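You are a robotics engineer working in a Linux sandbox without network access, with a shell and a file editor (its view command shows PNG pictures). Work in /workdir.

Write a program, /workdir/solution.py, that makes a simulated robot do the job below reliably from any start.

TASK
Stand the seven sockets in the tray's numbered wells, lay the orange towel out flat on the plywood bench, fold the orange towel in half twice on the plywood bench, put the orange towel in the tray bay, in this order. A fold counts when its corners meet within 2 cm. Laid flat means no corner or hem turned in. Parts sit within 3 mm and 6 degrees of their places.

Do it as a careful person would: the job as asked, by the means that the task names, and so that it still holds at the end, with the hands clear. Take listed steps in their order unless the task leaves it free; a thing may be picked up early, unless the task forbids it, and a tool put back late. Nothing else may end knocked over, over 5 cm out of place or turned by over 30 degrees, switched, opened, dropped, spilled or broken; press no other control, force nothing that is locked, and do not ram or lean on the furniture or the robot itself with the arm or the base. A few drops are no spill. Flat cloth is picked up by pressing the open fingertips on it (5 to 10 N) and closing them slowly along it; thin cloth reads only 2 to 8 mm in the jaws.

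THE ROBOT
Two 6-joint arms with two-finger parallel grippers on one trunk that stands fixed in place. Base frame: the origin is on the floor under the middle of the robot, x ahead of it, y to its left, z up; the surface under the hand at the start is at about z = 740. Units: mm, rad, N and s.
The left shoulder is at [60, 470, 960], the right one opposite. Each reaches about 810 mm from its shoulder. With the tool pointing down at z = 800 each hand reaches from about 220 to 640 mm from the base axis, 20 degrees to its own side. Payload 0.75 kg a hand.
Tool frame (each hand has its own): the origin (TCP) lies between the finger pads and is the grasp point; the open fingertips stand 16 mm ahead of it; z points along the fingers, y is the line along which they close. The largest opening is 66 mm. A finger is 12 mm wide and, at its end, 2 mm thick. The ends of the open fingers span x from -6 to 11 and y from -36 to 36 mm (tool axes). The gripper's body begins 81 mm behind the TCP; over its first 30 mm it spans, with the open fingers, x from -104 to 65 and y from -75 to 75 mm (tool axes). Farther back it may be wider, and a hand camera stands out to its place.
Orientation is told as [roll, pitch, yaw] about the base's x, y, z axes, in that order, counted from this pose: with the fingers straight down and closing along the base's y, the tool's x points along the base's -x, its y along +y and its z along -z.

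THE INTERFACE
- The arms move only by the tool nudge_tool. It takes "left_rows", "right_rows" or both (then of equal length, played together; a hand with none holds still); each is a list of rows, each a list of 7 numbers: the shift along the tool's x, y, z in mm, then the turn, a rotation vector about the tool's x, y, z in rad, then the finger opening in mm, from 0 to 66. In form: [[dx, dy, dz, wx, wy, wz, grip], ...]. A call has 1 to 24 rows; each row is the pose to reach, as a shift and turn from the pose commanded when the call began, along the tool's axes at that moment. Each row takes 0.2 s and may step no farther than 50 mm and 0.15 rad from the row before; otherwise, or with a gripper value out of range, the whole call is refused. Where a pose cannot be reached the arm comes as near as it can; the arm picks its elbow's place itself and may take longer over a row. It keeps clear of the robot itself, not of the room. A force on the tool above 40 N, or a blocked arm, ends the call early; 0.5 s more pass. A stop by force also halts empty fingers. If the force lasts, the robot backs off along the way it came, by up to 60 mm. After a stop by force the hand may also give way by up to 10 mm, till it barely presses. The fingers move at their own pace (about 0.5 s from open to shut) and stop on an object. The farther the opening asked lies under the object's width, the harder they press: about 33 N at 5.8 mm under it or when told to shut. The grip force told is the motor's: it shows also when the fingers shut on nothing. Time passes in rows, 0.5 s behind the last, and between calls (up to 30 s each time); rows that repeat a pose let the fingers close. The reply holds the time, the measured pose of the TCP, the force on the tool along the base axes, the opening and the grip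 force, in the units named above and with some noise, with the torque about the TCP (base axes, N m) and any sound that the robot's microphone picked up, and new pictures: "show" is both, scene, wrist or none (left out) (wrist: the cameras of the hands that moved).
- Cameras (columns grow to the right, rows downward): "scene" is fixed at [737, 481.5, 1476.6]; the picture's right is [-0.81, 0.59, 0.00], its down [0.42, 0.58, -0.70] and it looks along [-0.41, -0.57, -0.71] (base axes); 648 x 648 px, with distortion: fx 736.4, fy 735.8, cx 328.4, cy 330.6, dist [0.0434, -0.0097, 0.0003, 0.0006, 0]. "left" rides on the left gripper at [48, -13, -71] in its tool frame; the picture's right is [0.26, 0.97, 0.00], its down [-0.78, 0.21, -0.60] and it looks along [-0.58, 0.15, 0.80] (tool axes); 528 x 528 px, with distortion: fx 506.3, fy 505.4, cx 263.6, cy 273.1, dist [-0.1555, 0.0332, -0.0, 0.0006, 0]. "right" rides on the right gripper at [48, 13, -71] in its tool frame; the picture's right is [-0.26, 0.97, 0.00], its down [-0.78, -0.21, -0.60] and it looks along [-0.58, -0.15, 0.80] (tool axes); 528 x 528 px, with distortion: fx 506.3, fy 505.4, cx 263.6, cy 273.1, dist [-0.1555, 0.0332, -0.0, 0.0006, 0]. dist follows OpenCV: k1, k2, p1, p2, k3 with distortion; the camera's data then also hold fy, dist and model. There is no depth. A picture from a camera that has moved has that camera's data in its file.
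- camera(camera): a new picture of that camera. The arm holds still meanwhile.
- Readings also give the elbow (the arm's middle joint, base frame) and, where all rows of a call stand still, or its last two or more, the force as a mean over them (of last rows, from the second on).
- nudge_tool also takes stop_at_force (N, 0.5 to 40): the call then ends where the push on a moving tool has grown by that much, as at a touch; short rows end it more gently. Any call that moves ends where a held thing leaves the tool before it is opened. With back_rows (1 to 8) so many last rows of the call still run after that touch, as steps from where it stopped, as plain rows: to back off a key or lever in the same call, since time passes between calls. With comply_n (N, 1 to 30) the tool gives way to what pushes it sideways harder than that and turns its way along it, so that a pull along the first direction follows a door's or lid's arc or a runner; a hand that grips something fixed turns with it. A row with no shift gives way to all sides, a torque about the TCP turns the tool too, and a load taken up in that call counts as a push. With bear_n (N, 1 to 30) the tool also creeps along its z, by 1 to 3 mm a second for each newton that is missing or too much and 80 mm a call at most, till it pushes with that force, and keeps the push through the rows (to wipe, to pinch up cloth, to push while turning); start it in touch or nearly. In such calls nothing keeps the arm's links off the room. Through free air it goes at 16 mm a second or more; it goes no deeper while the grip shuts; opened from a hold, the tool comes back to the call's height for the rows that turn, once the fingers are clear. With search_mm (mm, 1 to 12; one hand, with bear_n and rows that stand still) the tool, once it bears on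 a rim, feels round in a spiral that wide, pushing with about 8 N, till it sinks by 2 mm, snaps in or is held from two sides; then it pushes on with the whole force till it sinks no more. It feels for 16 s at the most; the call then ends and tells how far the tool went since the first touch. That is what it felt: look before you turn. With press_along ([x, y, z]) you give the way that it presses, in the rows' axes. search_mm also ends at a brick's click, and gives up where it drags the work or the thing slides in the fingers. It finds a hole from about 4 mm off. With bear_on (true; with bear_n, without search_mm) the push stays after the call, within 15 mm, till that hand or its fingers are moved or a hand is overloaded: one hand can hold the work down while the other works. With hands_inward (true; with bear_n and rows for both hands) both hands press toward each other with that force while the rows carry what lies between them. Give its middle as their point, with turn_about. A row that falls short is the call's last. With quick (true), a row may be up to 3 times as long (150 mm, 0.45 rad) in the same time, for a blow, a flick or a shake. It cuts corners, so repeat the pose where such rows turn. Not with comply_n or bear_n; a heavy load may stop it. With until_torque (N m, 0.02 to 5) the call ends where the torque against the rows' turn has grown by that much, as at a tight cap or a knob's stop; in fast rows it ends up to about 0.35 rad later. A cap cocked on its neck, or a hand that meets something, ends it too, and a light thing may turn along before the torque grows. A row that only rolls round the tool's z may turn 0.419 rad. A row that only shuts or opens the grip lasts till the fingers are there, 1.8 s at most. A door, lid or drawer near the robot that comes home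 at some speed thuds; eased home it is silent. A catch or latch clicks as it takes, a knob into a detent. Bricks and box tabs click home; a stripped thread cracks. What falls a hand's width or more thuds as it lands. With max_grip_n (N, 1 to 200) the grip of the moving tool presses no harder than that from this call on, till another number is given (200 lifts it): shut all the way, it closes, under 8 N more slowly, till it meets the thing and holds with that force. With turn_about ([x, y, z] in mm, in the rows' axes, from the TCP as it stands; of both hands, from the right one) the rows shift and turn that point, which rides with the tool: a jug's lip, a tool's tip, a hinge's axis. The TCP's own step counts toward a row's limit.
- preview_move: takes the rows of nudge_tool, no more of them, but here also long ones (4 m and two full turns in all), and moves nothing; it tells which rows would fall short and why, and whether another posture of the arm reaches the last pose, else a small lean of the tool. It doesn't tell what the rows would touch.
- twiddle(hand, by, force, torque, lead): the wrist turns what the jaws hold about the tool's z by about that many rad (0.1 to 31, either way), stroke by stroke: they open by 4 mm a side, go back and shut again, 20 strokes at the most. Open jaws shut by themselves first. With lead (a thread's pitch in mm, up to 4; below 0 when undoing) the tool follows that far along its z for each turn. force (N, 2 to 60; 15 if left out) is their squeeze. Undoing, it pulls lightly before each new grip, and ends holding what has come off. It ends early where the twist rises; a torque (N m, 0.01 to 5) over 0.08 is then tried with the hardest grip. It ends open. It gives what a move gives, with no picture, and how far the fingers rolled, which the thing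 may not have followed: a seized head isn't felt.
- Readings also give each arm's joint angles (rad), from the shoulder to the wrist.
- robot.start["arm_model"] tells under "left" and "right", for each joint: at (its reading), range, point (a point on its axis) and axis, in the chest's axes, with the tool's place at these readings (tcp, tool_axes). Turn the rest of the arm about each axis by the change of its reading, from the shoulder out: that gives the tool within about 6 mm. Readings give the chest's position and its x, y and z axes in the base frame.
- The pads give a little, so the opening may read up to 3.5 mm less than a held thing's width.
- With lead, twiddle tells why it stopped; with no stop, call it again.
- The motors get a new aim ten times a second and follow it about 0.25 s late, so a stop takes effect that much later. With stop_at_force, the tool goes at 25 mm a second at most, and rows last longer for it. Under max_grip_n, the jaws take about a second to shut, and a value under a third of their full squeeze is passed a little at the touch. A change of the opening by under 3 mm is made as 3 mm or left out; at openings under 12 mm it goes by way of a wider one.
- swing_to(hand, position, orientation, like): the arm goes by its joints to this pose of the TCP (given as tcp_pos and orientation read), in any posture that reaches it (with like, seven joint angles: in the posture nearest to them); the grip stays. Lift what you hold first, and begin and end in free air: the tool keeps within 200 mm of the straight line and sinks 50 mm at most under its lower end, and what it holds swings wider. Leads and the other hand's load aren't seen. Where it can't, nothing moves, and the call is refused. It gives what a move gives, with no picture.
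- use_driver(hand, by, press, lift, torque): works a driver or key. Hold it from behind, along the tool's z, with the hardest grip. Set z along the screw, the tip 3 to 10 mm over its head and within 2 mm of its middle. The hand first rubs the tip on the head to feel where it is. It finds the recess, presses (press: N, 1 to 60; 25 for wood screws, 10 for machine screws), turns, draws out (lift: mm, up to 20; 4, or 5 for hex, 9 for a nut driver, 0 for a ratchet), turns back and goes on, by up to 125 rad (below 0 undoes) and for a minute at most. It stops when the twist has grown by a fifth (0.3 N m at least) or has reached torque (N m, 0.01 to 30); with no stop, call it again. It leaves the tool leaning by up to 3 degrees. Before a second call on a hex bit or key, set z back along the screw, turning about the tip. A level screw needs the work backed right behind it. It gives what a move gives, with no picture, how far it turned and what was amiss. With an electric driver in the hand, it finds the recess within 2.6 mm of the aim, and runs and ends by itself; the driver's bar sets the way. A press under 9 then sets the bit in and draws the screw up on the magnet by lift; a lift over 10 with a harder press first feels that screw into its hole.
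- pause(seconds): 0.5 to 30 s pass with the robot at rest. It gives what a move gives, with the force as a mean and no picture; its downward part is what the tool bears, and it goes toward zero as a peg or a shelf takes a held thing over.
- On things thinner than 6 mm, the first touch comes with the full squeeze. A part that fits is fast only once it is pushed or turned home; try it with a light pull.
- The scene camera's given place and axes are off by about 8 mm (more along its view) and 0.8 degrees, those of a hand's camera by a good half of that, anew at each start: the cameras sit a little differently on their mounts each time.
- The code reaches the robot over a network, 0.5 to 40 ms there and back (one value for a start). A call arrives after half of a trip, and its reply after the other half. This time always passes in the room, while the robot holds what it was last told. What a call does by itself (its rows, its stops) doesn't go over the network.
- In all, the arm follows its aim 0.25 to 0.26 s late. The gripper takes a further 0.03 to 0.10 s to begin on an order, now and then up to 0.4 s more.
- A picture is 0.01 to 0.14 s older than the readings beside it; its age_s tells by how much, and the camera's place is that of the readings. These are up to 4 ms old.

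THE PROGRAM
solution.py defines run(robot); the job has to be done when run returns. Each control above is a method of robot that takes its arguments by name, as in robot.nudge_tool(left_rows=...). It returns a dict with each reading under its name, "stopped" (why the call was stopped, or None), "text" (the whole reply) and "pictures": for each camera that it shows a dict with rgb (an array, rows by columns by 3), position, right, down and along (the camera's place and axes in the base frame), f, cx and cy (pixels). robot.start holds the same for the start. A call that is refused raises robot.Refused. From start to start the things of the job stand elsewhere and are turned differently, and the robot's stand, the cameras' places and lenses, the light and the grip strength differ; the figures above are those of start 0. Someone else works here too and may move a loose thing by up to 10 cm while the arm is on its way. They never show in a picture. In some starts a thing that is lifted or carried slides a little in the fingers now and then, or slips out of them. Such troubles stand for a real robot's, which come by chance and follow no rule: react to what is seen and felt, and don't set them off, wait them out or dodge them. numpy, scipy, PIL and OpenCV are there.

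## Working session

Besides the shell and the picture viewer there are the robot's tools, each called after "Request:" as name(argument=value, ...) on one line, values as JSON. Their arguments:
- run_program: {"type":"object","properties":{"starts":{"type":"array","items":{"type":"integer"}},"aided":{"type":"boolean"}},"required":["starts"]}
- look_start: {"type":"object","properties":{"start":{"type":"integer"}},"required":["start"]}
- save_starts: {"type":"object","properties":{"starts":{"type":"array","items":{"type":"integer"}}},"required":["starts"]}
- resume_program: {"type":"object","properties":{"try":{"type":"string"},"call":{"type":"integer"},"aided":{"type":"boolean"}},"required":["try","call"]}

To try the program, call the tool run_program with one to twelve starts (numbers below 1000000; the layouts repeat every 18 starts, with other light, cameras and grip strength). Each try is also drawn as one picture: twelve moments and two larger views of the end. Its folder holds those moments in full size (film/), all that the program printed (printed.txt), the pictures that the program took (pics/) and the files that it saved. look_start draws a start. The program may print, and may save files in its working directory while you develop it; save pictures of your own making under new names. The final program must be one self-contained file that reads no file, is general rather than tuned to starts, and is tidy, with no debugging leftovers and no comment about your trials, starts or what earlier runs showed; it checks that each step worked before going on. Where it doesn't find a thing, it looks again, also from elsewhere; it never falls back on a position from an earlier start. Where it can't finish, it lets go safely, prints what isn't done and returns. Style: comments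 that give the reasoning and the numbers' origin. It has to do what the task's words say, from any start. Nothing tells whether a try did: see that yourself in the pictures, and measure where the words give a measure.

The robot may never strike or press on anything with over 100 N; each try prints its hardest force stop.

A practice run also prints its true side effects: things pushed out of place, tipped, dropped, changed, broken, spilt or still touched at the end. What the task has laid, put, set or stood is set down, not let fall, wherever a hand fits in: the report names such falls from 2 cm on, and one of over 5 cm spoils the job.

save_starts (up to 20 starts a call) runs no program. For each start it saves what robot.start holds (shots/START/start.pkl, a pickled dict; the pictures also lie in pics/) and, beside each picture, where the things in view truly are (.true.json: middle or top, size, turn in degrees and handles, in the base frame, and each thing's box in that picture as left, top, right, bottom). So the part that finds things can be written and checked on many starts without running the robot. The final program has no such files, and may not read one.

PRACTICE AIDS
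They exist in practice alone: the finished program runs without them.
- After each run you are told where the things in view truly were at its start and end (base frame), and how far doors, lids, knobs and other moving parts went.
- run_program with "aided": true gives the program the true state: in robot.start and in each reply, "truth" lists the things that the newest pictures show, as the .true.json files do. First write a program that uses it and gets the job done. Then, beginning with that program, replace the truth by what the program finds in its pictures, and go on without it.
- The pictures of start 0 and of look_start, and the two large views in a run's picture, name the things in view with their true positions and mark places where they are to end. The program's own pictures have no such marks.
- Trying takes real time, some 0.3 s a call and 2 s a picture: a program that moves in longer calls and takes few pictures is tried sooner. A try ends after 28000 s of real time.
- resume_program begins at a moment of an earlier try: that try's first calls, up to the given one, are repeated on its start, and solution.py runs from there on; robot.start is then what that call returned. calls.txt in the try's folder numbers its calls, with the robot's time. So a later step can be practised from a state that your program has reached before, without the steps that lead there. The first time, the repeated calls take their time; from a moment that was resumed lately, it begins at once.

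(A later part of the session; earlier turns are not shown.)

```bash
cd /workdir; cat src/f_towel.py
```

```text
# ======================================================================================
# The towel
# ======================================================================================

LONG, SHORT, THICK = 434.0, 290.0, 4.0      # the towel, measured in pictures
DIAGONAL = float(np.hypot(LONG, SHORT))
# Fingertips tend to slide over flat cloth. Set down on either side of a corner, this far from
# its point, they push its hems up instead.
INSET, STRADDLE = 23.0, 64.0
# Where the left hand lays its corner, from the bench's edge and from the tray's side: this it
# reaches wherever the tray stands, clear of the tray and of the robot's stand.
NEAR, SIDE = 48.0, 36.0
ROUNDS = 8


class Tip:
    """A point of the towel's outline that may be a corner."""

    def __init__(self, point, inward, score):
        self.point, self.inward, self.score = point, inward, score

    @property
    def hold(self):
        return self.point + INSET * self.inward


class Shape:
    """The towel's outline on the bench, as points 1 mm apart, counter-clockwise."""

    def __init__(self, grid, mask):
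        contour = max(cv2.findContours(mask.astype(np.uint8), cv2.RETR_EXTERNAL, cv2.CHAIN_APPROX_NONE)[0], key=len)
        ring = ndimage.gaussian_filter1d(grid.place(contour[:, 0, ::-1]), 1.2, axis=0, mode="wrap")
        self.area = cv2.contourArea(ring.astype(np.float32), True)
        ring, self.area = ring[::int(np.sign(self.area)) or 1], abs(self.area)
        run = np.r_[0, np.cumsum(np.linalg.norm(np.diff(ring, axis=0), axis=1))]
        steps = np.arange(run[-1])
        self.ring = np.c_[np.interp(steps, run, ring[:, 0]), np.interp(steps, run, ring[:, 1]), np.full(len(steps), BENCH)]
        self.middle = at(grid.place(np.argwhere(mask).mean(0)), BENCH)

    def straight(self, index, way):
        """The outline leaving a point: a point on it, its direction and how far it runs straight."""
        line = None
        for length in (20, 26, 34, 44, 58, 75, 100):
            points = self.ring[(index + way * np.arange(4, length)) % len(self.ring)]
            mean = points.mean(0)
            along = np.linalg.svd(points - mean, full_matrices=False)[2][0]
            if line and np.abs(np.cross(points - mean, along)[:, 2]).max() > 1.3:
                break
            line = mean, along * np.sign(along @ (points[-1] - points[0])), length
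        return line

    def tips(self):
        """The outline's points, scored by how like a corner they are.

        Two hems meet sharply, square or (where the corner is creased) narrower, and run on
        straight; where folds make a point, it is blunt or its sides bend.
        """
        back, ahead = (np.roll(self.ring, k, 0) - self.ring for k in (16, -16))
        bend = np.arctan2(np.cross(ahead, back)[:, 2], (ahead * back).sum(1)) % (2 * np.pi)
        found = []
        for index in np.flatnonzero((bend == ndimage.minimum_filter1d(bend, 25, mode="wrap")) & (bend < 2.3)):
            (p, a, run_a), (q, b, run_b) = self.straight(index, 1), self.straight(index, -1)
            angle = np.arccos(np.clip(a @ b, -1, 1))
            meet = p + a * np.cross(q - p, b)[2] / (np.cross(a, b)[2] + 1e-9)
            blunt = norm(meet - self.ring[index]) * np.tan(angle / 2)
            square = np.exp(-((angle - np.pi / 2) / (0.22 if angle > np.pi / 2 else 0.75)) ** 2)
            score = square * np.sqrt(min(run_a, 60) * min(run_b, 60)) / 60 / (1 + (blunt / 4) ** 2)
            found.append(Tip(self.ring[index], unit(a + b), max(score, 0.02)))
            found[-1].features = (angle, blunt, run_a, run_b)  #DBG
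        return sorted(found, key=lambda tip: -tip.score)

    def box(self):
        """Corners of the smallest rectangle round it: near left, near right, far right, far left."""
        corners = cv2.boxPoints(cv2.minAreaRect(self.ring[:, :2].astype(np.float32)))
        corners = np.c_[corners, np.full(4, BENCH)]
        return corners[np.argsort([(bearing(c - corners.mean(0)) - np.pi / 2) % (2 * np.pi) for c in corners])]

    def corners(self):
        """The outline's points that reach farthest into the corners of its box."""
        box = self.box()
        outward = [unit(unit(c - box[k - 1]) + unit(c - box[(k + 1) % 4])) for k, c in enumerate(box)]
        return [Tip(self.ring[(self.ring @ out).argmax()], -out, 1.0) for out in outward]

    def gaps(self, points):
        return np.array([np.linalg.norm(self.ring - point, axis=1).min() for point in points])


class TowelWork(Cell):
    """Spreads the towel, folds it and lays it in the bay."""

    def __init__(self, robot):
        super().__init__(robot)
        self.let_go_at = []     # where the hands last let go of the towel, and how sure that it was a corner

    def spot(self, x, y, z=0.0):
        """A point of the free bench right of the tray: x from the bench's edge, y from the tray's side."""
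        return self.tray.place(-250 + x, -TRAY_HALF[1] - y, z)

    # ---- finding ----

    def scan(self, near=None):
        """Look down on the towel until its whole outline has been seen."""
        grid = Grid(self.spot(-90, 700), self.spot(560, -330), 1.0)
        points, cover = grid.points(BENCH + THICK), np.full(grid.shape, np.inf)
        searches = [self.spot(x, y) for x, y in ((170, 230), (330, 120), (330, 400), (100, 480), (200, -150))]
        target, mask, tried = searches.pop(0) if near is None else near, None, []
        for _ in range(8):
            arm = self.look_down(target, 450) or self.look_down(target, 330)
            tried.append(target)
            if arm:
                view = self.look(arm)
                orange, seen = view.resample(points, view.orange(self.tray))
                cover = np.where(seen, np.minimum(cover, orange), cover)    # folds hide bench, never the reverse
            labels, count = ndimage.label(ndimage.binary_closing(np.isfinite(cover) & (cover > 0.4), iterations=3))
            sizes = np.bincount(labels.ravel())[1:]
            if not count or sizes.max() < 2000:
                if not searches:
                    break
                target = searches.pop(0)
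                continue
            mask = ndimage.binary_fill_holes(labels == 1 + sizes.argmax())
            unseen = points[ndimage.binary_dilation(mask, iterations=3) & ~mask & np.isinf(cover)]
            if len(unseen) < 12:
                break
            # Aim a little beyond the unseen stretch that lies farthest from all aims so far.
            edge = unseen[np.min([np.linalg.norm(unseen - aim, axis=1) for aim in tried], 0).argmax()]
            target = unseen[np.linalg.norm(unseen - edge, axis=1) < 250].mean(0)
        if mask is None:
            raise Stuck("the towel is not to be seen")
        shape = Shape(grid, mask)
        dbg_scan(self, grid, mask, shape)  #DBG
        return shape

    # ---- handling ----

    def pinch_pose(self, arm, point, along, goal=None, turned=0.0, opening=STRADDLE):
        """Cost and pose of the best pinch whose ridge runs about along this direction.

        The wrist must be left room to turn the cloth by an angle on its way to goal.
        """
        best, out = (np.inf, None), arm.outward(point)
        swing = 0.0 if goal is None else turned - wrap(arm.outward(goal) - out)
        sockets = [Socket(size, self.tray.well(size) - WELL_DEPTH * UP) for size in SIZES]
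        for off in (0, -0.25, 0.25, -0.5, 0.5):
            towards = out + wrap(bearing(along) + off - out, np.pi)
            for yaw in (towards, towards + np.pi):
                spin = max(abs(wrap(yaw - out)), abs(wrap(yaw - out) + swing))
                pose = arm.holding_pose(at(point, BENCH + THICK), yaw, towards, most=0.7) if spin < 2.75 else None
                if pose and self.clearance((pose[0] + 3 * UP, pose[1]), opening, sockets) > 3:
                    cost = 2 * abs(off) + 0.2 * spin + norm(lean_and_yaw(pose[1])[0])
                    best = min(best, (cost, pose), key=lambda option: option[0])
        return best

    def pinch(self, arm, pose, opening=STRADDLE, force=5.0):
        """Press the fingertips on the cloth and close them slowly. True if cloth is in the jaws."""
        self.travel(arm, (pose[0] + 45 * UP, pose[1]), grip=opening)
        miss = self.creep(arm, (pose[0] + 3 * UP, pose[1]), -UP, (20, 8, 0))
        down = [float(k) for k in arm.command[1].T @ -UP]
        for _ in range(3):      # cloth that slides off a pad is taken for a loss, and halts the fingers
            grips = np.r_[[arm.gap] * 5, np.linspace(arm.gap - 4, 0, 12), 0, 0]
            if not self.play({arm: [arm.goal] * len(grips)}, {arm: grips}, bear_n=force, press_along=down):
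                break
        dbg("pinch", arm.name, "miss", miss, "tip", arm.tip, "lean", norm(lean_and_yaw(pose[1])[0]), "force", arm.force, "GAP", arm.gap)  #DBG
        return arm.gap > 1.0

    def sweep(self, routes, speed=150.0, **options):
        """Lead the fingertips through lists of (point, yaw), the arms in step, at this many mm/s."""
        routes = {arm: [(arm.goal[0] + TIP * arm.goal[1][:, 2], lean_and_yaw(arm.goal[1])[1])] + list(route)
                  for arm, route in routes.items()}
        paths = {arm: [] for arm in routes}
        for leg in range(len(next(iter(routes.values()))) - 1):
            count = max(int(np.ceil(norm(route[leg + 1][0] - route[leg][0]) / (0.2 * speed) + 1e-6)) for route in routes.values())
            for arm, route in routes.items():
                (a, _), (b, _) = route[leg:leg + 2]
                yaw_a, yaw_b = (arm.outward(p) + wrap(yaw - arm.outward(p)) for p, yaw in route[leg:leg + 2])
                for k in np.arange(1, count + 1) / count:
                    paths[arm].append(self.carrying_pose(arm, a + k * (b - a), yaw_a + k * (yaw_b - yaw_a)))
        return self.play({arm: path + path[-1:] for arm, path in paths.items()}, **options)

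    @staticmethod
    def carrying_pose(arm, tip, yaw):
        """The most upright pose for the fingertips at a point, or as near to it as they come."""
        out = arm.outward(tip)
        towards = out + np.pi * (norm((tip - arm.shoulder)[:2]) < 300)
        for short in range(0, 400, 5):
            pose = arm.holding_pose(tip - short * heading(out), yaw, towards, most=1.7, slack=10)
            if pose:
                return pose
        raise Stuck(f"the {arm.name} hand does not reach {tip.round()}")

    def release(self, *arms, opening=30.0):
        self.play({arm: [arm.goal] * 4 for arm in arms}, {arm: np.linspace(8, opening, 4) for arm in arms})
        self.play({arm: arm.glide(arm.goal, (arm.goal[0] + 70 * UP, arm.goal[1]), 20) for arm in arms})

    def give_up_hold(self):
        """After a miss or a slip: lower what still hangs in a hand onto the free bench, and let go."""
        for arm in self.arms:
            if arm.grip == 0 and arm.gap > 1.0 and arm.tip[2] > BENCH + 40:
                self.park(self.other(arm)) if self.other(arm).gap <= 1.0 else None
                yaw = lean_and_yaw(arm.goal[1])[1]
                self.sweep({arm: [(at(self.spot(110, 200), arm.tip[2]), yaw), (self.spot(60, 110, 40), yaw)]})
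        self.release(*[arm for arm in self.arms if arm.grip < OPEN])

    def trail(self, tip):
        """Hang the towel from a tip and lay it out in a line that ends where the left hand reaches.

        What hangs lowest, and so trails last, is always a corner.
        """
        arm, start, end = self.right, self.spot(320, 410), self.spot(55, 15)
        turned = wrap(bearing(start - end) - bearing(tip.inward))
        pose = self.pinch_pose(arm, tip.hold, tip.inward, end, turned)[1]
        self.park(self.left)
        if pose is None or not self.pinch(arm, pose):
            return self.give_up_hold()
        yaw = lean_and_yaw(pose[1])[1]
        route = [(at(tip.hold, BENCH + 160), yaw), ((tip.hold + start) / 2 + 400 * UP, yaw + turned / 2), (start + 540 * UP, yaw + turned / 2)]
        route += [(start + k * (end - start) + z * UP, yaw + turned * (1 + k) / 2) for k, z in ((0, 490), (0.25, 400), (0.7, 170), (1, 10))]
        if self.sweep({arm: route}):
            return self.give_up_hold()
        self.let_go_at = [(arm.tip, tip.score)]
        self.release(arm)

    def abreast(self, yaws, *stages, **options):
        """Lead both hands through stages of (x, height, distance between them), side by side."""
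        return self.sweep({arm: [(self.spot(x, SIDE + span * (arm is self.right), z), yaws[arm]) for x, z, span in stages]
                           for arm in self.arms}, **options)

    def lift_by_two(self, poses):
        """Pinch with both hands and raise them a little. True if both hold the towel."""
        return (all(self.pinch(arm, poses[arm]) for arm in self.arms)
                and not self.sweep({arm: [(at(arm.tip, BENCH + 90), lean_and_yaw(arm.goal[1])[1])] for arm in self.arms})
                and min(arm.gap for arm in self.arms) > 1.0)

    def shake_out(self, tips, poses, yaws):
        """Lift the towel by two tips, draw it taut between them and lay it down towards the robot."""
        left, right = self.arms
        if not self.lift_by_two(poses) or self.abreast(yaws, (200, 350, norm(left.tip - right.tip) - 15)):
            return self.give_up_hold()
        span = DIAGONAL - 2 * INSET if norm(tips[0].point - tips[1].point) > LONG + 20 else LONG - INSET
        dbg_snap(self, "hang")  #DBG
        far = next(x for x in range(390, 150, -5) if left.holding_pose(self.spot(x, SIDE, 260), yaws[left], left.outward(self.spot(x, SIDE)), most=1.7, slack=10))
        if self.abreast(yaws, (far, 320, span), (far, 270, span), (far - 25, 215, span), (NEAR + 40, 45, span), (NEAR, 10, span)):
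            return self.give_up_hold()
        dbg_snap(self, "laid")  #DBG
        self.let_go_at = [(arm.tip, tip.score) for arm, tip in zip(self.arms, tips)]
        self.release(left, right)

    # ---- spreading ----

    @staticmethod
    def flaws(shape):
        """How far the towel falls short of its full rectangle, at its worst place."""
        box = shape.box()
        sides = np.linalg.norm(box - np.roll(box, -1, 0), axis=1)
        rim = np.vstack([np.linspace(a, b, 12) for a, b in zip(box, np.roll(box, -1, 0))])
        return max(LONG - sides.max(), SHORT - sides.min(), shape.gaps(rim).max())

    def pair_poses(self, a, b):
        """Each hand's pinch of two tips and its yaw for laying them down; None if out of reach."""
        line, poses, yaws = bearing(b.point - a.point), {}, {}
        for arm, tip, inward in ((self.left, a, line), (self.right, b, line + np.pi)):
            # With the line between the hands along the bench's edge, the cloth leaves each hand half forward.
            turned = wrap(-np.pi / 2 - line) + wrap(inward + arm.side * np.pi / 4 - bearing(tip.inward))
            poses[arm] = self.pinch_pose(arm, tip.hold, tip.inward, self.spot(NEAR, 230 - 195 * arm.side), turned)[1]
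            if poses[arm] is None:
                return None
            yaws[arm] = lean_and_yaw(poses[arm][1])[1] + turned
        return poses, yaws

    def best_pair(self, tips):
        """The two tips that promise most, with their pinches; None if no pair is worth a try."""
        options = []
        for a in tips:
            for b in tips:
                span = norm(a.point - b.point)
                if span > SHORT + 10 and (a.point - b.point)[1] > 0.3 * span:
                    # A long hem is the aim. Only opposite corners lie farther apart; laid down
                    # from those, the towel shows all four.
                    if span > LONG + 20:
                        options.append((0.1 + 0.02 * (a.score + b.score) + 1e-4 * span, a, b))
                    else:
                        options.append((np.interp(span, (SHORT + 10, LONG - 30), (0.4, 1)) * a.score * b.score, a, b))
        for worth, a, b in sorted(options, key=lambda option: -option[0]):
            plan = worth > 0.06 and self.pair_poses(a, b)
            if plan:
                dbg("PAIR", worth, a.point, b.point)  #DBG
                return ((a, b), *plan)
        return None

    def spread(self):
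        """Handle the towel until it lies flat; returns its shape."""
        for _ in range(ROUNDS):
            shape = self.scan()
            dbg("flaws", self.flaws(shape))  #DBG
            if self.flaws(shape) < 12:
                return shape
            tips = shape.tips()
            for point, score in self.let_go_at:     # a corner stays creased from the pinch
                for tip in sorted(tips, key=lambda tip: norm(tip.hold - point))[:1]:
                    tip.score = max(tip.score, 0.9 * score) if norm(tip.hold - point) < 30 else tip.score
            self.let_go_at = []
            pair = self.best_pair(tips)
            if pair:
                if norm(pair[0][0].point - pair[0][1].point) > LONG + 20:
                    pair[0][0].score = pair[0][1].score = 1.0
                self.shake_out(*pair)
            else:
                self.trail(max(tips, key=lambda tip: (0.15 + tip.score) * norm(tip.point - shape.middle) ** 2
                               * (self.pinch_pose(self.right, tip.hold, tip.inward)[1] is not None)))
        raise Stuck("the towel does not lie flat")

    # ---- folding ----

    def corner_ahead(self, arm, guess, out):
        """The corner near guess that points this way, as the hand's camera shows it; None if hidden."""
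        grid, view = Grid(guess - 90, guess + 90, 1.0), self.look(arm)
        points = grid.points(BENCH + THICK)
        orange, seen = view.resample(points, view.orange(self.tray))
        cloth = ndimage.binary_opening(seen & (orange > 0.4), iterations=2)
        if not cloth.any():
            return None
        index = np.unravel_index(np.where(cloth, points @ out, -np.inf).argmax(), grid.shape)
        return at(points[index], BENCH) if ndimage.binary_erosion(seen, iterations=5)[index] else None

    def fold_across(self, shape, P):
        """Draw the towel nearer by its near corners, then lay these on the far ones."""
        left, right = self.arms
        tips = shape.corners()[:2]
        poses, yaws = self.pair_poses(*tips)
        if not self.lift_by_two(poses):
            return self.give_up_hold()
        span = LONG - INSET
        ahead = {arm: self.tray.yaw - arm.side * 0.2 for arm in self.arms}
        dbg('yaws', list(yaws.values()))
        self.abreast(yaws, (10, 120, span))
        self.abreast(ahead, (5, P['z'], span))
        tell(self, 'drawn')
        targets = {}
        for arm in self.arms:
            out = heading(self.tray.yaw + arm.side * np.pi / 4)
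            seen = self.corner_ahead(arm, self.spot(165, SIDE + span * (arm is right)), out)
            dbg('seen', seen is not None and spots(self, seen[None]))
            if seen is None: seen = self.spot(165, SIDE + span * (arm is right)) + 12 * out
            targets[arm] = seen - P['inset'] * out
        back = -heading(self.tray.yaw)
        self.sweep({arm: [(targets[arm] + k * back + z * UP, yaws[arm] - arm.side * P['turn'] * f) for k, z, f in ((135, 135, 0.2), (45, 80, 0.7), (0, P['low'] + 12, 1), (0, P['low'], 1))] for arm in self.arms})
        tell(self, 'over'); self.look(left); self.look(right)
        self.release(left, right)
        tell(self, 'fold 1')

    def fold_along(self, shape, P):
        """Lay the right end of the folded strip on its left end."""
        arm = self.right
        a, b, c, d = (tip.point for tip in shape.corners())
        start, end = (b + c) / 2, (a + d) / 2
        way = unit(end - start)
        hold, goal = start + P['inset2'] * way, end - P['inset2'] * way
        pose = self.pinch_pose(arm, hold, c - b, opening=P['open2'])[1]
        self.park(self.left)
        if not self.pinch(arm, pose, P['open2']):
            return self.give_up_hold()
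        self.look(arm)
        yaw = lean_and_yaw(pose[1])[1]
        self.sweep({arm: [(hold + k * (goal - hold) + z * UP, yaw) for k, z in ((0.03, 50), (0.2, 130), (0.5, 185))]})
        tell(self, 'up')
        self.sweep({arm: [(hold + k * (goal - hold) + z * UP, yaw) for k, z in ((0.8, 130), (0.97, 55), (1, 16))]})
        tell(self, 'over'); self.look(arm)
        self.release(arm)
        tell(self, 'fold 2')
```

```bash
cd /workdir; cat src/a_geometry.py src/b_arm.py src/d_cell.py
```

```text
import cv2
import numpy as np
from scipy import ndimage
from scipy.spatial.transform import Rotation

# ======================================================================================
# Geometry and pictures
# ======================================================================================

BENCH = 740.0                       # height of the bench top; calibration takes up any offset
TIP = 16.0                          # the fingertips stand this far ahead of the TCP
OPEN = 66.0                         # largest opening of the fingers
UP = np.array([0.0, 0.0, 1.0])
FINGERS_DOWN = np.diag([-1.0, 1.0, -1.0])   # tool axes (columns) at roll = pitch = yaw = 0


class Stuck(Exception):
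    """A step cannot be finished; the text says why."""


def norm(v):
    return float(np.linalg.norm(v))


def unit(v):
    return np.asarray(v, float) / max(norm(v), 1e-9)


def turn(vector):
    """Rotation matrix of a rotation vector."""
    return cv2.Rodrigues(np.array(vector, float))[0]


def turn_vector(matrix):
    return Rotation.from_matrix(matrix).as_rotvec()


def heading(angle):
    """Level unit vector at this angle from the base's x."""
    return np.array([np.cos(angle), np.sin(angle), 0.0])


def bearing(v):
    return float(np.arctan2(v[1], v[0]))


def wrap(angle, period=2 * np.pi):
    return (angle + period / 2) % period - period / 2


def at(xy, z):
    return np.array([xy[0], xy[1], z], float)


def tool_axes(yaw, lean=0.0, towards=None):
    """Fingers down and turned by yaw, then leant so that they point towards a bearing.

    Leaning towards the yaw itself (the default) keeps the closing line level.
    """
    towards = yaw if towards is None else towards
    return turn(lean * heading(towards - np.pi / 2)) @ turn(yaw * UP) @ FINGERS_DOWN


def lean_and_yaw(axes):
    """The inverse of tool_axes: the lean as a rotation vector, and the yaw."""
    swing = np.cross(-UP, axes[:, 2])
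    lean = unit(swing) * np.arctan2(norm(swing), -axes[2, 2])
    return lean, bearing((turn(-lean) @ axes @ FINGERS_DOWN)[:, 0])


def peaks(scores, apart, least=-np.inf):
    """Indices of a map's local maxima, the highest first."""
    found = np.argwhere((scores == ndimage.maximum_filter(scores, 2 * apart + 1)) & (scores > least))
    return sorted(map(tuple, found), key=lambda index: -scores[index])


class View:
    """A picture with its camera's place (pos), axes (rows: right, down, along) and lens."""

    def __init__(self, data):
        self.rgb = np.asarray(data["rgb"])
        self.pos = np.array(data["position"], float)
        self.axes = Rotation.from_matrix([data["right"], data["down"], data["along"]]).as_matrix()
        self.focal = np.array([data["f"], data.get("fy", data["f"])], float)
        self.centre = np.array([data["cx"], data["cy"]], float)
        self.dist = np.array(data.get("dist", np.zeros(5)), float)
        self.free = np.ones(self.rgb.shape[:2], bool)   # False where the fingers hide the room
        self.edge_maps = {}

    def placed(self, pos, axes):
        other = object.__new__(View)
        other.__dict__.update(self.__dict__, pos=pos, axes=axes)
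        return other

    def moved(self, step, pivot):
        """The camera turned by step[:3] about pivot and shifted by step[3:]."""
        spin = turn(step[:3])
        return self.placed(pivot + spin @ (self.pos - pivot) + step[3:], self.axes @ spin.T)

    def project(self, points):
        """Pixels of points; those behind the camera or far off its axis land far outside."""
        local = (np.asarray(points, float) - self.pos) @ self.axes.T
        depth = np.maximum(local[..., 2], 1e-3)
        x, y = local[..., 0] / depth, local[..., 1] / depth
        outside = x * x + y * y > 1.0
        x, y = np.where(outside, 0, x), np.where(outside, 0, y)
        k1, k2, p1, p2, k3 = self.dist
        r = x * x + y * y
        bulge = 1 + r * (k1 + r * (k2 + r * k3))
        bent = np.stack([x * bulge + 2 * p1 * x * y + p2 * (r + 2 * x * x),
                         y * bulge + 2 * p2 * x * y + p1 * (r + 2 * y * y)], -1)
        return np.where(outside[..., None], -1e4, bent * self.focal + self.centre)

    def rays(self, pixels):
        bent = (np.reshape(pixels, (-1, 1, 2)) - self.centre) / self.focal
        flat = cv2.undistortPoints(bent.astype(float), np.eye(3), self.dist)[:, 0]
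        return (np.c_[flat, np.ones(len(flat))] @ self.axes).reshape(np.shape(pixels)[:-1] + (3,))

    def hit(self, pixels, z):
        """Where the pixels' rays meet the level plane at height z."""
        rays = self.rays(pixels)
        return self.pos + rays * (z - self.pos[2]) / rays[..., 2:]

    def sees(self, pixels, margin=2):
        rows, columns = self.free.shape
        u, v = np.moveaxis(np.rint(pixels).astype(int), -1, 0)
        inside = (u >= margin) & (u < columns - margin) & (v >= margin) & (v < rows - margin)
        return inside & self.free[np.clip(v, 0, rows - 1), np.clip(u, 0, columns - 1)]

    def hide(self, points, margin=5):
        """Mark what lies behind a convex body, given by points on it, as not seen."""
        pixels = self.project(points).reshape(-1, 2)
        pixels = pixels[pixels[:, 0] > -1e3].astype(np.int32)
        if len(pixels) > 2:
            body, hull = np.zeros(self.free.shape, np.uint8), cv2.convexHull(pixels)
            cv2.polylines(cv2.fillConvexPoly(body, hull, 1), [hull], True, 1, 2 * margin)
            self.free = self.free & (body == 0)

    def resample(self, points, image=None):
        """The picture (or a map of its size) at a grid of points, and which of them it shows."""
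        pixels = self.project(points).astype(np.float32)
        image = self.rgb if image is None else image
        values = cv2.remap(image, pixels[..., 0], pixels[..., 1], cv2.INTER_LINEAR,
                           borderMode=cv2.BORDER_REPLICATE)
        return values, self.sees(pixels)

    def rectified(self, grid, z):
        """The picture as a map of the level plane at height z; it has no camera."""
        flat = self.placed(None, None)
        (flat.rgb, flat.free), flat.edge_maps = self.resample(grid.points(z)), {}
        return flat

    def grey(self):
        grey = cv2.GaussianBlur(self.rgb.astype(np.float32) @ np.float32([0.45, 0.35, 0.2]), (0, 0), 0.7)
        return grey / max(float(np.median(grey[self.free])), 20.0)

    def redness(self, blur=1.0):
        """Hue between yellow (0) and red (1): about 0.4 for plywood, 0.65 for tray and towel."""
        r, g, b = cv2.split(cv2.GaussianBlur(self.rgb.astype(np.float32), (0, 0), blur))
        return np.clip((r - g) / np.maximum(r - b, 0.15 * r + 4), 0, 1)

    def orange(self, tray):
        """0 on plywood and about 1 on the towel, by the ratio of red to green."""
        levels = cv2.GaussianBlur(self.rgb.astype(np.float32), (0, 0), 0.8) + 6
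        light = levels / (1 - levels / 285)     # undoes the cameras' roll-off in bright places
        ratio = np.log(light[..., 0] / light[..., 1])
        warm = ratio[self.free & (ratio > 0.25)]
        wood = min(np.percentile(warm, 30), 0.7) if warm.size else 0.5
        beside = self.placed(self.pos, self.axes)
        beside.hide(tray.corners(), 3)          # the tray's wood is half way to orange
        return ((ratio - wood) / 1.1 - 0.35 * (self.free & ~beside.free)).astype(np.float32)

    def edges(self, blur):
        """Each pixel's edge as a complex number: strength (0 to 1) and its normal's angle doubled."""
        if blur not in self.edge_maps:
            r, g, b = cv2.split(cv2.GaussianBlur(np.log(self.rgb + np.float32(20)), (0, 0), blur))
            slopes = [cv2.Sobel(c, -1, 1, 0) + 1j * cv2.Sobel(c, -1, 0, 1) for c in ((r + g + b) / 3, r - b)]
            doubled = (slopes[0] ** 2 + 2 * slopes[1] ** 2) * (blur / 8) ** 2
            strength = np.sqrt(np.abs(doubled)) + 1e-6
            self.edge_maps[blur] = doubled / (strength * (strength + 0.03))
        return self.edge_maps[blur]

    def agreement(self, points, ahead, blur):
        """How well rows of model edges (from points to ahead) lie on the picture's: -1 to 1."""
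        pixels, edges = self.project(points), self.edges(blur)
        normal = (self.project(ahead) - pixels) @ [1j, -1]
        u, v = np.moveaxis(pixels.astype(np.float32), -1, 0)
        found = cv2.remap(np.dstack([edges.real, edges.imag]).astype(np.float32), u, v, cv2.INTER_LINEAR) @ [1, 1j]
        return ((found * normal.conj() ** 2).real / (np.abs(normal) ** 2 + 1e-9) * self.sees(pixels)).mean(-1)


class Grid:
    """A rectangle of the bench, sampled so that map[i, j] lies at low + step * (i, j)."""

    def __init__(self, low, high, step):
        self.low, self.step = np.array(low[:2], float), step
        self.shape = tuple(int(n) for n in np.ceil((np.array(high[:2]) - self.low) / step) + 1)

    def points(self, z):
        xy = self.place(np.stack(np.indices(self.shape), -1))
        return np.dstack([xy, np.full(self.shape, float(z))])

    def place(self, index):
        return self.low + self.step * np.asarray(index, float)

    def index(self, points):
        return (np.asarray(points)[..., :2] - self.low) / self.step

    def read(self, values, points, outside=0.0):
        index = np.moveaxis(np.atleast_2d(self.index(points)), -1, 0)
        found = ndimage.map_coordinates(np.asarray(values, np.float32), index, order=1, cval=outside)
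        return found.reshape(np.shape(points)[:-1])


class Outline:
    """Sample points of a model's edges, each with the edge's direction and a way across it."""

    def __init__(self):
        self.points, self.along, self.across = np.zeros((3, 0, 3))

    def add(self, points, along, across):
        self.points = np.vstack([self.points, points])
        self.along = np.vstack([self.along, np.broadcast_to(along, np.shape(points))])
        self.across = np.vstack([self.across, np.broadcast_to(across, np.shape(points))])

    def line(self, a, b, across, count, trim=0.08):
        part = np.linspace(trim, 1 - trim, count)[:, None]
        self.add((1 - part) * a + part * b, unit(np.subtract(b, a)), across)

    def circle(self, centre, radius, count, axes=np.eye(3)):
        angle = np.arange(count) * 2 * np.pi / count
        out = np.c_[np.cos(angle), np.sin(angle), 0 * angle] @ axes.T
        self.add(centre + radius * out, np.cross(axes[:, 2], out), out)

    def seek(self, view, image, reach, rising=True):
        """Look across each point, up to reach pixels either way, for the image's edge.

        With rising, only edges count at which the image grows in the direction across.
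        Returns the edges' pixels, their normals and their strength (0 where there is none).
        """
        pixels = view.project(self.points)
        tangent = view.project(self.points + 0.3 * self.along) - pixels
        normal = tangent[:, ::-1] * [1, -1] / (np.linalg.norm(tangent, axis=1)[:, None] + 1e-9)
        side = ((view.project(self.points + 0.3 * self.across) - pixels) * normal).sum(1)
        normal *= np.sign(side)[:, None]
        offsets = np.arange(-reach - 1.5, reach + 1.6, 0.5)
        probes = pixels[:, None] + offsets[:, None] * normal[:, None]
        slide = normal[:, None, ::-1] * [1, -1]     # averaging along the edge quietens the grain
        profile = sum(ndimage.map_coordinates(image, np.moveaxis(probes + k * slide, -1, 0)[::-1], order=1)
                      for k in (-1, 0, 1)) / 3
        slope = profile[:, 4:] - profile[:, :-4]
        slope = slope if rising else np.abs(slope)
        rows, peak = np.arange(len(slope)), slope[:, 1:-1].argmax(1) + 1
        before, top, after = slope[rows, peak - 1], slope[rows, peak], slope[rows, peak + 1]
        fine = np.clip(0.5 * (before - after) / (before - 2 * top + after - 1e-9), -1, 1)
        offset = offsets[peak + 2] + 0.5 * fine
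        found = view.sees(probes[:, 0]) & view.sees(probes[:, -1]) & (top >= before) & (top >= after)
        return pixels + offset[:, None] * normal, normal, np.where(found, np.maximum(top, 0), 0)


def robust_fit(misses, start, spread, width):
    """Improve parameters so that misses(parameters), in pixels, vanish.

    Misses well beyond width count as outliers; spread is how far from zero each parameter is
    expected. Returns the parameters, the misses left and the data's information matrix.
    """
    first = misses(start)
    slopes = np.array([(misses(start + 1e-2 * step) - first) / 1e-2 for step in np.diag(spread)]).T
    left = first
    for stage in (2.0, 1.5, 1.2, 1.0, 1.0):
        weight = 1 / (1 + (left / (width * stage)) ** 2) ** 2
        information = slopes.T @ (slopes * weight[:, None])
        step = -np.linalg.solve(information + np.eye(len(start)), slopes.T @ (first * weight) + start / spread)
        left = first + slopes @ step
    return start + step * spread, left, information / np.outer(spread, spread)


# ======================================================================================
# The arms
# ======================================================================================

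# Tool axes (columns) in the frame of the last link, whose x runs along the fingers.
LINK_TO_TOOL = np.array([[0.0, 0, 1], [0, 1, 0], [-1, 0, 0]])
X_AXIS, Y_AXIS = np.eye(3)[:2]
ROW_MM, ROW_RAD, ROWS = 46.0, 0.135, 24     # a little under nudge_tool's limits

# What lies between the readings and the truth, with the spread to be expected of each.
# Shoulder and elbow are nearly true; the degrees that the tool is off come from the wrist.
JOINTS, TOOL_SHIFT, BASE_SHIFT, CAMERA_TURN = slice(0, 6), slice(6, 9), slice(9, 12), slice(12, 15)
ERROR_SPREAD = np.r_[[0.01] * 3, [0.04] * 3, [5.0] * 3, 3.0, 3.0, 6.0, [0.007] * 3]


def finger_points(opening):
    """Points on the two fingers, which taper to their tips (tool axes; measured in pictures)."""
    return np.array([[(x * (5.4 + 0.19 * s), side * (opening / 2 + y * (2.5 + 0.45 * s)), TIP - s)
                      for s in range(0, 71, 5) for x in (-1, 0, 1) for y in (0, 0.5, 1)] for side in (-1, 1)])


class Arm:
    """One arm's kinematics, calibration and last command.

    Poses are (position, axes) of the TCP. A read pose is one as the motors tell it; all
    other poses are true ones, in the frame that the calibration shares between the cameras.
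    """

    def __init__(self, name, start):
        self.name = name
        self.side = 1 if name == "left" else -1
        model = start["arm_model"][name]
        shoulder, elbow, wrist = (np.array(model["point"][j]) for j in (1, 3, 5))
        self.shoulder = np.array(start["chest position"]) + shoulder @ np.array(start["chest axes"])
        self.upper, self.fore, self.hand = norm(elbow - shoulder), norm(wrist - elbow), norm(model["tcp"] - wrist)
        self.errors = np.zeros(len(ERROR_SPREAD))
        self.note(start)
        self.command = self.read
        self.grip = OPEN
        # The camera's given mount, and its place as the fingertips in its pictures tell it.
        view = View(start["pictures"][name])
< truncated lines 319-368 >
...metres off it."""
        return self.true_pose(self.command)

    @property
    def tip(self):
        pos, axes = self.pose
        return pos + TIP * axes[:, 2]

    def calibrated(self, view, errors=None):
        """A picture of this hand's camera, with the camera at its true place."""
        errors = self.errors if errors is None else errors
        axes = view.axes.T @ self.mount_axes
        pos, axes = self.true_pose((view.pos - axes @ self.mount_pos, axes), errors)
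        return view.placed(pos + axes @ self.camera_pos, self.mount_axes @ turn(errors[CAMERA_TURN]) @ axes.T)

    def hide_fingers(self, view, opening):
        on_hand = view.placed(self.camera_pos, self.mount_axes)
        for finger in finger_points(opening):
            on_hand.hide(finger, 6)
        view.free = on_hand.free
        return view

    def outward(self, point):
        """Bearing of a point as seen from the shoulder."""
        return bearing(at(point, 0) - self.shoulder)

    def reaches(self, pos, axes, slack=20.0):
        """True if the pose leaves the elbow some slack and the wrist clear of its limits.

        The upper arm stays 0.154 rad over the level at least. The wrist bends by 2.2 rad and
        spins by 3.05 rad at most; nearly straight, its two rolls would swing wildly.
        """
        span = norm(pos - axes @ (self.errors[TOOL_SHIFT] + self.hand * UP) - self.errors[BASE_SHIFT] - self.shoulder)
        if not 200 < span < self.upper + self.fore - slack:
            return False
        _, upper, _, roll, bend, spin = self.angles(pos, axes)
        return upper > 0.16 + 0.0015 * slack and abs(roll) < 1.3 and 0.25 < bend < 2.05 and abs(spin) < 2.85

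    def holding_pose(self, tip, yaw, towards=None, least=0.0, most=1.4, slack=20.0):
        """The most upright pose that brings the fingertips to a point, or None."""
        for lean in np.arange(least, most + 1e-6, 0.02):
            axes = tool_axes(yaw, lean, towards)
            if self.reaches(tip - TIP * axes[:, 2], axes, slack):
                return tip - TIP * axes[:, 2], axes
        return None

    def glide(self, start, end, step=ROW_MM, count=None):
        """Poses along a straight line; the spin keeps within the wrist's range on the way."""
        (lean_a, yaw_a), (lean_b, yaw_b) = lean_and_yaw(start[1]), lean_and_yaw(end[1])
        out_a, out_b = self.outward(start[0]), self.outward(end[0])
        yaw_a, yaw_b = out_a + wrap(yaw_a - out_a), out_b + wrap(yaw_b - out_b)
        sweep = np.hypot(norm(lean_b - lean_a), 1.15 * (yaw_b - yaw_a))
        count = count or max(1, int(np.ceil(max(norm(end[0] - start[0]) / step, sweep / (0.9 * ROW_RAD)))))
        return [(start[0] + k * (end[0] - start[0]),
                 turn(lean_a + k * (lean_b - lean_a)) @ turn((yaw_a + k * (yaw_b - yaw_a)) * UP) @ FINGERS_DOWN)
                for k in np.arange(1, count + 1) / count]


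class Hands:
    """Moves the two arms to true poses and takes calibrated pictures."""

    def __init__(self, robot):
        self.robot = robot
        self.left, self.right = Arm("left", robot.start), Arm("right", robot.start)
        self.arms = (self.left, self.right)
        self.scene_place = None     # the scene camera's true place and axes, once known

    def other(self, arm):
        return self.right if arm is self.left else self.left

    def note(self, reply):
        for arm in self.arms:
            arm.note(reply)
        return reply

    def play(self, paths, grips=None, **options):
        """Run the arms through lists of poses, together. Returns why it stopped, or None.

        grips gives an arm's new opening, as one number or as one for each pose.
        """
        count = max(len(path) for path in paths.values())
        plans = {}
        for arm, path in paths.items():
            grip = np.broadcast_to((grips or {}).get(arm, arm.grip), len(path))
            plan = [(arm.read_pose(*pose), float(np.clip(g, 0, OPEN))) for pose, g in zip(path, grip)]
            plans[arm] = plan + plan[-1:] * (count - len(plan))
        plans = self.within_limits(plans)
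        for first in range(0, len(next(iter(plans.values()))), ROWS):
            rows = {}
            for arm, plan in plans.items():
                pos, axes = arm.command
                rows[arm.name + "_rows"] = [
                    [*map(float, axes.T @ (p - pos)), *map(float, turn_vector(axes.T @ a)), grip]
                    for (p, a), grip in plan[first:first + ROWS]]
                arm.command, arm.grip = plan[first:first + ROWS][-1]
            reply = self.note(self.robot.nudge_tool(**rows, **options))
            dbg_move(self, plans, reply, options)  #DBG
            stopped = reply["stopped"] or ("out of reach" in reply["text"] and "out of reach")
            if stopped or "bear_n" in options:
                for arm in plans:       # the robot has shifted the command to where the tool is
                    arm.command = arm.read
            if stopped:
                return stopped
        return None

    @staticmethod
    def within_limits(plans):
        """Cut rows that are too long into equal parts, alike for both arms."""
        last = {arm: arm.command for arm in plans}
        out = {arm: [] for arm in plans}
        for rows in zip(*plans.values()):
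            steps = {arm: (pose[0] - last[arm][0], turn_vector(pose[1] @ last[arm][1].T))
                     for arm, (pose, _) in zip(plans, rows)}
            parts = 1 + int(max(max(norm(shift) / 49.5, norm(spin) / 0.148) for shift, spin in steps.values()))
            for arm, (pose, grip) in zip(plans, rows):
                shift, spin = steps[arm]
                out[arm] += [((last[arm][0] + k * shift, turn(k * spin) @ last[arm][1]), grip)
                             for k in np.arange(1, parts + 1) / parts]
                last[arm] = pose
        return out

    def move(self, arm, *poses, grip=None, step=ROW_MM, **options):
        """Move one arm in straight lines through the poses, and let it come to rest."""
        path = [arm.goal]
        for pose in poses:
            path += arm.glide(path[-1], pose, step)
        return self.play({arm: path[1:] + path[-1:]}, None if grip is None else {arm: grip}, **options)

    def creep(self, arm, pose, way, stops, **options):
        """Come to a pose along a direction, halting at these distances before it.

        Friction leaves the joints behind their command by much the same amount as long as they
        keep their direction, so each step adds the lag that the last one left.
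        """
        for distance in stops:
            (pos, axes), (goal_pos, goal_axes) = arm.pose, arm.goal
            self.move(arm, (pose[0] - distance * way + goal_pos - pos, goal_axes @ axes.T @ pose[1]), step=20, **options)
        return arm.pose[0] - pose[0]

    def shift(self, arm, offset, **options):
        pos, axes = arm.goal
        return self.move(arm, (pos + offset, axes), **options)

    def set_grip(self, arm, grip, rows=1, **options):
        return self.play({arm: [arm.goal] * rows}, {arm: grip}, **options)

    def wait(self, seconds):
        self.note(self.robot.pause(seconds=seconds))

    def picture(self, camera):
        return View(self.robot.camera(camera=camera)["pictures"][camera])

    def look(self, arm):
        return arm.hide_fingers(arm.calibrated(self.picture(arm.name)), arm.gap)

    def look_scene(self):
        view = self.picture("scene")
        return view.placed(*self.scene_place) if self.scene_place else view


# The robot's own stand reaches over the bench's near edge up to here (seen in pictures).
STAND_FRONT, STAND_TOP = 185.0, 835.0


class Cell(Hands):
    """The calibrated robot at its bench."""

    def __init__(self, robot):
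        super().__init__(robot)
        self.tray = None

    def park(self, *arms):
        """Swing hands up and out to their own side, clear of the work and the cameras."""
        paths = {}
        for arm in arms:
            pos, axes = arm.goal
            rest = (at(arm.shoulder + [270, -70 * arm.side, 0], BENCH + 290), tool_axes(-0.3 * arm.side, 0.25))
            if norm(pos - rest[0]) > 30:
                high = (at(pos, max(pos[2], BENCH + 150)), axes)
                paths[arm] = (arm.glide(arm.goal, high) if pos[2] < BENCH + 145 else []) + arm.glide(high, rest)
        if paths:
            self.play(paths, {arm: OPEN for arm in paths})

    def viewpoint(self, arm, target, distance, axes):
        """The pose with these axes from which the camera sees the target clear of the fingers."""
        sight = unit(axes @ arm.mount_axes.T @ [0, -0.12, 1])
        pos = target - distance * sight - axes @ arm.camera_pos
        # 110 mm over the bench clears all that stands on it, a heap of cloth included.
        clear = pos[2] > BENCH + 110 + TIP and pos[0] > 210
        return (pos, axes) if clear and arm.reaches(pos, axes) else None

    def overhead(self, arm, target, distance, yaws=None):
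        """The reachable pose that looks most steeply down on the target, or None."""
        out, best = arm.outward(target), (np.inf, None)
        now = wrap(lean_and_yaw(arm.goal[1])[1] - out)
        spins = np.arange(-2.7, 2.71, 0.3) if yaws is None else wrap(np.asarray(yaws) - out)
        for spin in spins:
            leans = [(0, 0)] + [(a, b) for a in (0.2, 0.4, 0.55, 0.7) for b in np.arange(12) * np.pi / 6]
            for lean, towards in leans:
                axes = tool_axes(out + spin, lean, out + towards)
                steep = -unit(axes @ arm.mount_axes.T @ [0, -0.12, 1])[2]
                cost = np.arccos(min(steep, 1.0)) + 0.06 * abs(spin - now)
                if cost < best[0]:
                    pose = self.viewpoint(arm, target, distance, axes)
                    best = (cost, pose) if pose else best
        return best[1]

    def travel(self, arm, pose, **options):
        """Go to a pose by a way that passes over all that stands on the bench."""
        (pos, axes), high = arm.goal, BENCH + 115
        corners = [(at(pos, high), axes)] * bool(pos[2] < high) + [(at(pose[0], high), pose[1])] * bool(pose[0][2] < high)
        return self.move(arm, *corners, pose, pose, **options)

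    def look_down(self, target, distance):
        """Bring the nearer hand's camera over a point. Returns that arm, or None."""
        for arm in sorted(self.arms, key=lambda arm: norm(arm.shoulder - target)):
            pose = self.overhead(arm, target, distance)
            if pose:
                self.park(self.other(arm))
                self.travel(arm, pose, grip=OPEN)
                return arm
        return None

    def clearance(self, pose, opening, sockets, cloth=()):
        """How far the hand in this pose keeps from bench, tray, robot's stand, sockets and cloth."""
        body = [(x, y, z) for x in (-104, -20, 65) for y in (-75, -38, 0, 38, 75) for z in (-81, -111)] + [(75, 0, -55)]
        points = pose[0] + np.vstack([*finger_points(opening), body]) @ pose[1].T
        local = self.tray.local(points)
        # Heights are held better than places, so they count threefold.
        wall = (local[:, 0] > 110) | ((np.abs(local[:, 1]) > TRAY_HALF[1] - TRAY_WALL - 4) & (local[:, 0] > TRAY_ROW_END - 4))
        top = np.where(wall, TRAY_WALL_TOP, np.where(local[:, 0] < TRAY_ROW_END + 4, TRAY_ROW_TOP - 3, TRAY_FLOOR))
        gaps = [np.maximum(self.tray.distance(points), 3 * (local[:, 2] - top)), 3 * local[:, 2],
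                np.maximum(points[:, 0] - STAND_FRONT, points[:, 2] - STAND_TOP)]
        gaps += [socket.distance(points) for socket in sockets]
        if len(cloth):      # cloth gives way, so it only has to stay out from between the fingers
            cloth = (np.array(cloth) - pose[0]) @ pose[1]
            gaps.append(4 + 0.4 * np.maximum(np.maximum(np.abs(cloth[:, 0]) - 8, np.abs(cloth[:, 1]) - opening / 2), 0))
        return min(gap.min() for gap in gaps)

    def find_tray(self):
        """Find the tray in the scene picture, and correct that camera's place by it."""
        view = self.picture("scene")
        score, tray, _ = match_row(view, np.array([420.0, 100, 0]), 350, np.radians(np.arange(-30, 31, 2.0)))[0]
        dbg("tray", score, tray.pos, tray.yaw)  #DBG
        if score < 0.15:
            raise Stuck("the tray is not to be seen")
        return tray, view

    def tour(self, arm, tray, opening):
        """Pictures of the tray from postures in which each wrist joint shows its offset."""
        views = []
        for spin, lean, towards in ((0, 0, 0), (0.7, 0.45, -2.0), (1.4, 0.3, 0), (2.4, 0.55, 0), (0.3, 0.3, 0.5),
                                    (-0.7, 0.45, 2.0), (-1.4, 0.35, -0.5), (-2.3, 0.55, 0.2), (0, 0.3, np.pi)):
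            poses = (self.viewpoint(arm, target, distance, tool_axes(out + spin * arm.side, lean, out + towards * arm.side))
                     for along in (0, 50, 100) for distance in (270, 330, 400)
                     for target in [tray.place(-70, along * arm.side, 20)] for out in [arm.outward(target)])
            pose = next((pose for pose in poses if pose), None)
            if pose:
                self.travel(arm, pose, grip=opening)
                views.append(self.picture(arm.name))
        self.park(arm)
        return views

    def calibrate(self):
        """Look at the tray from several postures of each arm and solve for the arms' errors."""
        self.park(*self.arms)
        tray, scene = self.find_tray()
        pictures = []
        for arm in self.arms:
            for opening in (OPEN, 40.0):    # wide open, a finger may lie outside the picture
                views = self.tour(arm, tray, opening)
                if fit_fingertips(arm, views, opening):
                    break
            else:
                raise Stuck(f"the {arm.name} camera does not show its fingers")
            pictures += [(arm, arm.hide_fingers(view, opening)) for view in views]
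        fits = [snap_to_tray(arm.calibrated(view), tray) for arm, view in pictures]
        for _ in range(3):
            sightings = [(arm, view, *fit[:2]) for (arm, view), fit in zip(pictures, fits) if fit[2] > 80]
            tray, misses = solve_calibration(self.arms, tray, sightings)
            fits = [fit_to_tray(arm.calibrated(view), tray, (6, 4, 3, 2), [0.01] * 3 + [3.0] * 3) for arm, view in pictures]
        self.tray = tray
        dbg("calibrated", self.tray.pos, self.tray.yaw, misses, [s[0].name[0] for s in sightings])  #DBG
        for arm in self.arms: dbg(arm.name, np.degrees(arm.errors[:6]), arm.errors[6:12], np.degrees(arm.errors[12:]))  #DBG
        _, seen, _ = match_row(scene, self.tray.well(17), 60, self.tray.yaw + np.radians(np.arange(-3, 3.1, 0.5)))[0]
        scene = scene.moved(np.r_[0, 0, self.tray.yaw - seen.yaw, self.tray.well(17) - seen.well(17)], seen.well(17))
        scene, _, agree = fit_to_tray(scene, self.tray, (5, 3, 2), [0.01] * 3 + [8.0] * 3)
        self.scene_place = (scene.pos, scene.axes)
```

Request:
resume_program(try="022_start1", call=272, aided=true)

```text
start 1: the program ran to its end; ended at 424 s after 0 calls; force stops 1, the hardest at 40 N; side effects: none; picture: runs/023_start1/film.png
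truly, at the start (base frame, mm): eleven millimetre socket middle [325.0, -152.0, 758.0], turned 41.0 degrees; thirteen millimetre socket middle [272.0, 320.0, 759.0], turned -174.0 degrees; fifteen millimetre socket middle [273.0, 426.0, 760.0], turned 55.0 degrees; seventeen millimetre socket middle [322.0, 289.0, 760.0], turned 128.0 degrees; nineteen millimetre socket middle [371.0, 16.0, 761.0], turned -147.0 degrees; twenty-two millimetre socket middle [329.0, 212.0, 762.0], turned 25.0 degrees; twenty-four millimetre socket middle [307.0, 53.0, 762.0], turned 67.0 degrees; orange towel middle [518.0, -94.0, 760.0], its own corners [[552.0, -121.0, 743.0], [616.0, -29.0, 743.0], [364.0, -40.0, 743.0], [504.0, -233.0, 749.0]], 28% lying open; plywood bench top [600.0, 60.0, 740.0], turned 90.0 degrees; tray bay top [527.0, 223.0, 748.0], turned -90.0 degrees; call-out tray middle [502.0, 223.0, 760.0], turned -90.0 degrees
truly, at the end (base frame, mm): eleven millimetre socket middle [401.0, 344.0, 766.0], turned 45.0 degrees; thirteen millimetre socket middle [402.0, 312.0, 767.0], turned -163.0 degrees; fifteen millimetre socket middle [403.0, 279.0, 768.0], turned 2.0 degrees; seventeen millimetre socket middle [402.0, 242.0, 768.0], turned 121.0 degrees; nineteen millimetre socket middle [402.0, 202.0, 769.0], turned -124.0 degrees; twenty-two millimetre socket middle [403.0, 159.0, 770.0], turned 19.0 degrees; twenty-four millimetre socket middle [401.0, 113.0, 770.0], turned 77.0 degrees; orange towel middle [408.0, -151.0, 743.0], its own corners [[539.0, -377.0, 743.0], [250.0, -357.0, 747.0], [269.0, 67.0, 743.0], [561.0, 59.0, 744.0]], 98% lying open; plywood bench top [600.0, 60.0, 740.0], turned 90.0 degrees; tray bay top [527.0, 223.0, 748.0],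 turned -90.0 degrees; red tape gun middle [459.0, 469.0, 769.0], turned 2.0 degrees; blue t-shirt middle [476.0, -543.0, 768.0], its own corners (two of the hem, then the upper outer ends) [[391.0, -544.0, 741.0], [502.0, -506.0, 741.0], [375.0, -683.0, 748.0], [429.0, -422.0, 741.0]], the middle of its top edge [619.0, -607.0, 742.0], 21% lying open; call-out tray middle [501.0, 223.0, 760.0], turned -90.0 degrees; brown carton right bottom flap middle [370.0, 640.0, 744.0], turned to -0.0 degrees (shut 90.0, open 0.0); brown carton back bottom flap middle [366.0, 675.0, 751.0], turned to 0.0 degrees (shut 90.0, open 0.0); brown carton right wall middle [455.0, 640.0, 744.0], turned to 2.0 degrees (shut 90.0, open 0.0)
truly, parts that move: brown carton right bottom flap turns from 90 (shut) to 0 (open) degrees: -0 at the start, -0 to -0 on the way, -0 at the end; brown carton right wall turns from 90 (shut) to 0 (open) degrees: 2 at the start, 2 to 2 on the way, 2 at the end; brown carton back bottom flap turns from 90 (shut) to 0 (open) degrees: 0 at the start, 0 to 0 on the way, 0 at the end; brown carton right top flap turns from 90 (shut) to 0 (open) degrees: -0 at the start, -0 to -0 on the way, -0 at the end; brown carton back wall turns from 90 (shut) to 0 (open) degrees: 178 at the start, 178 to 178 on the way, 178 at the end
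Traceback (most recent call last):
  File "solution.py", line 1667, in run
    try: experiment(Spy(robot))
         ~~~~~~~~~~^^^^^^^^^^^^
  File "solution.py", line 1719, in experiment
    c = restore(robot, TowelWork); L, R = c.arms
  File "solution.py", line 1654, in restore
    f, n, st, tr = best
    ^^^^^^^^^^^^
TypeError: cannot unpack non-iterable NoneType object
```

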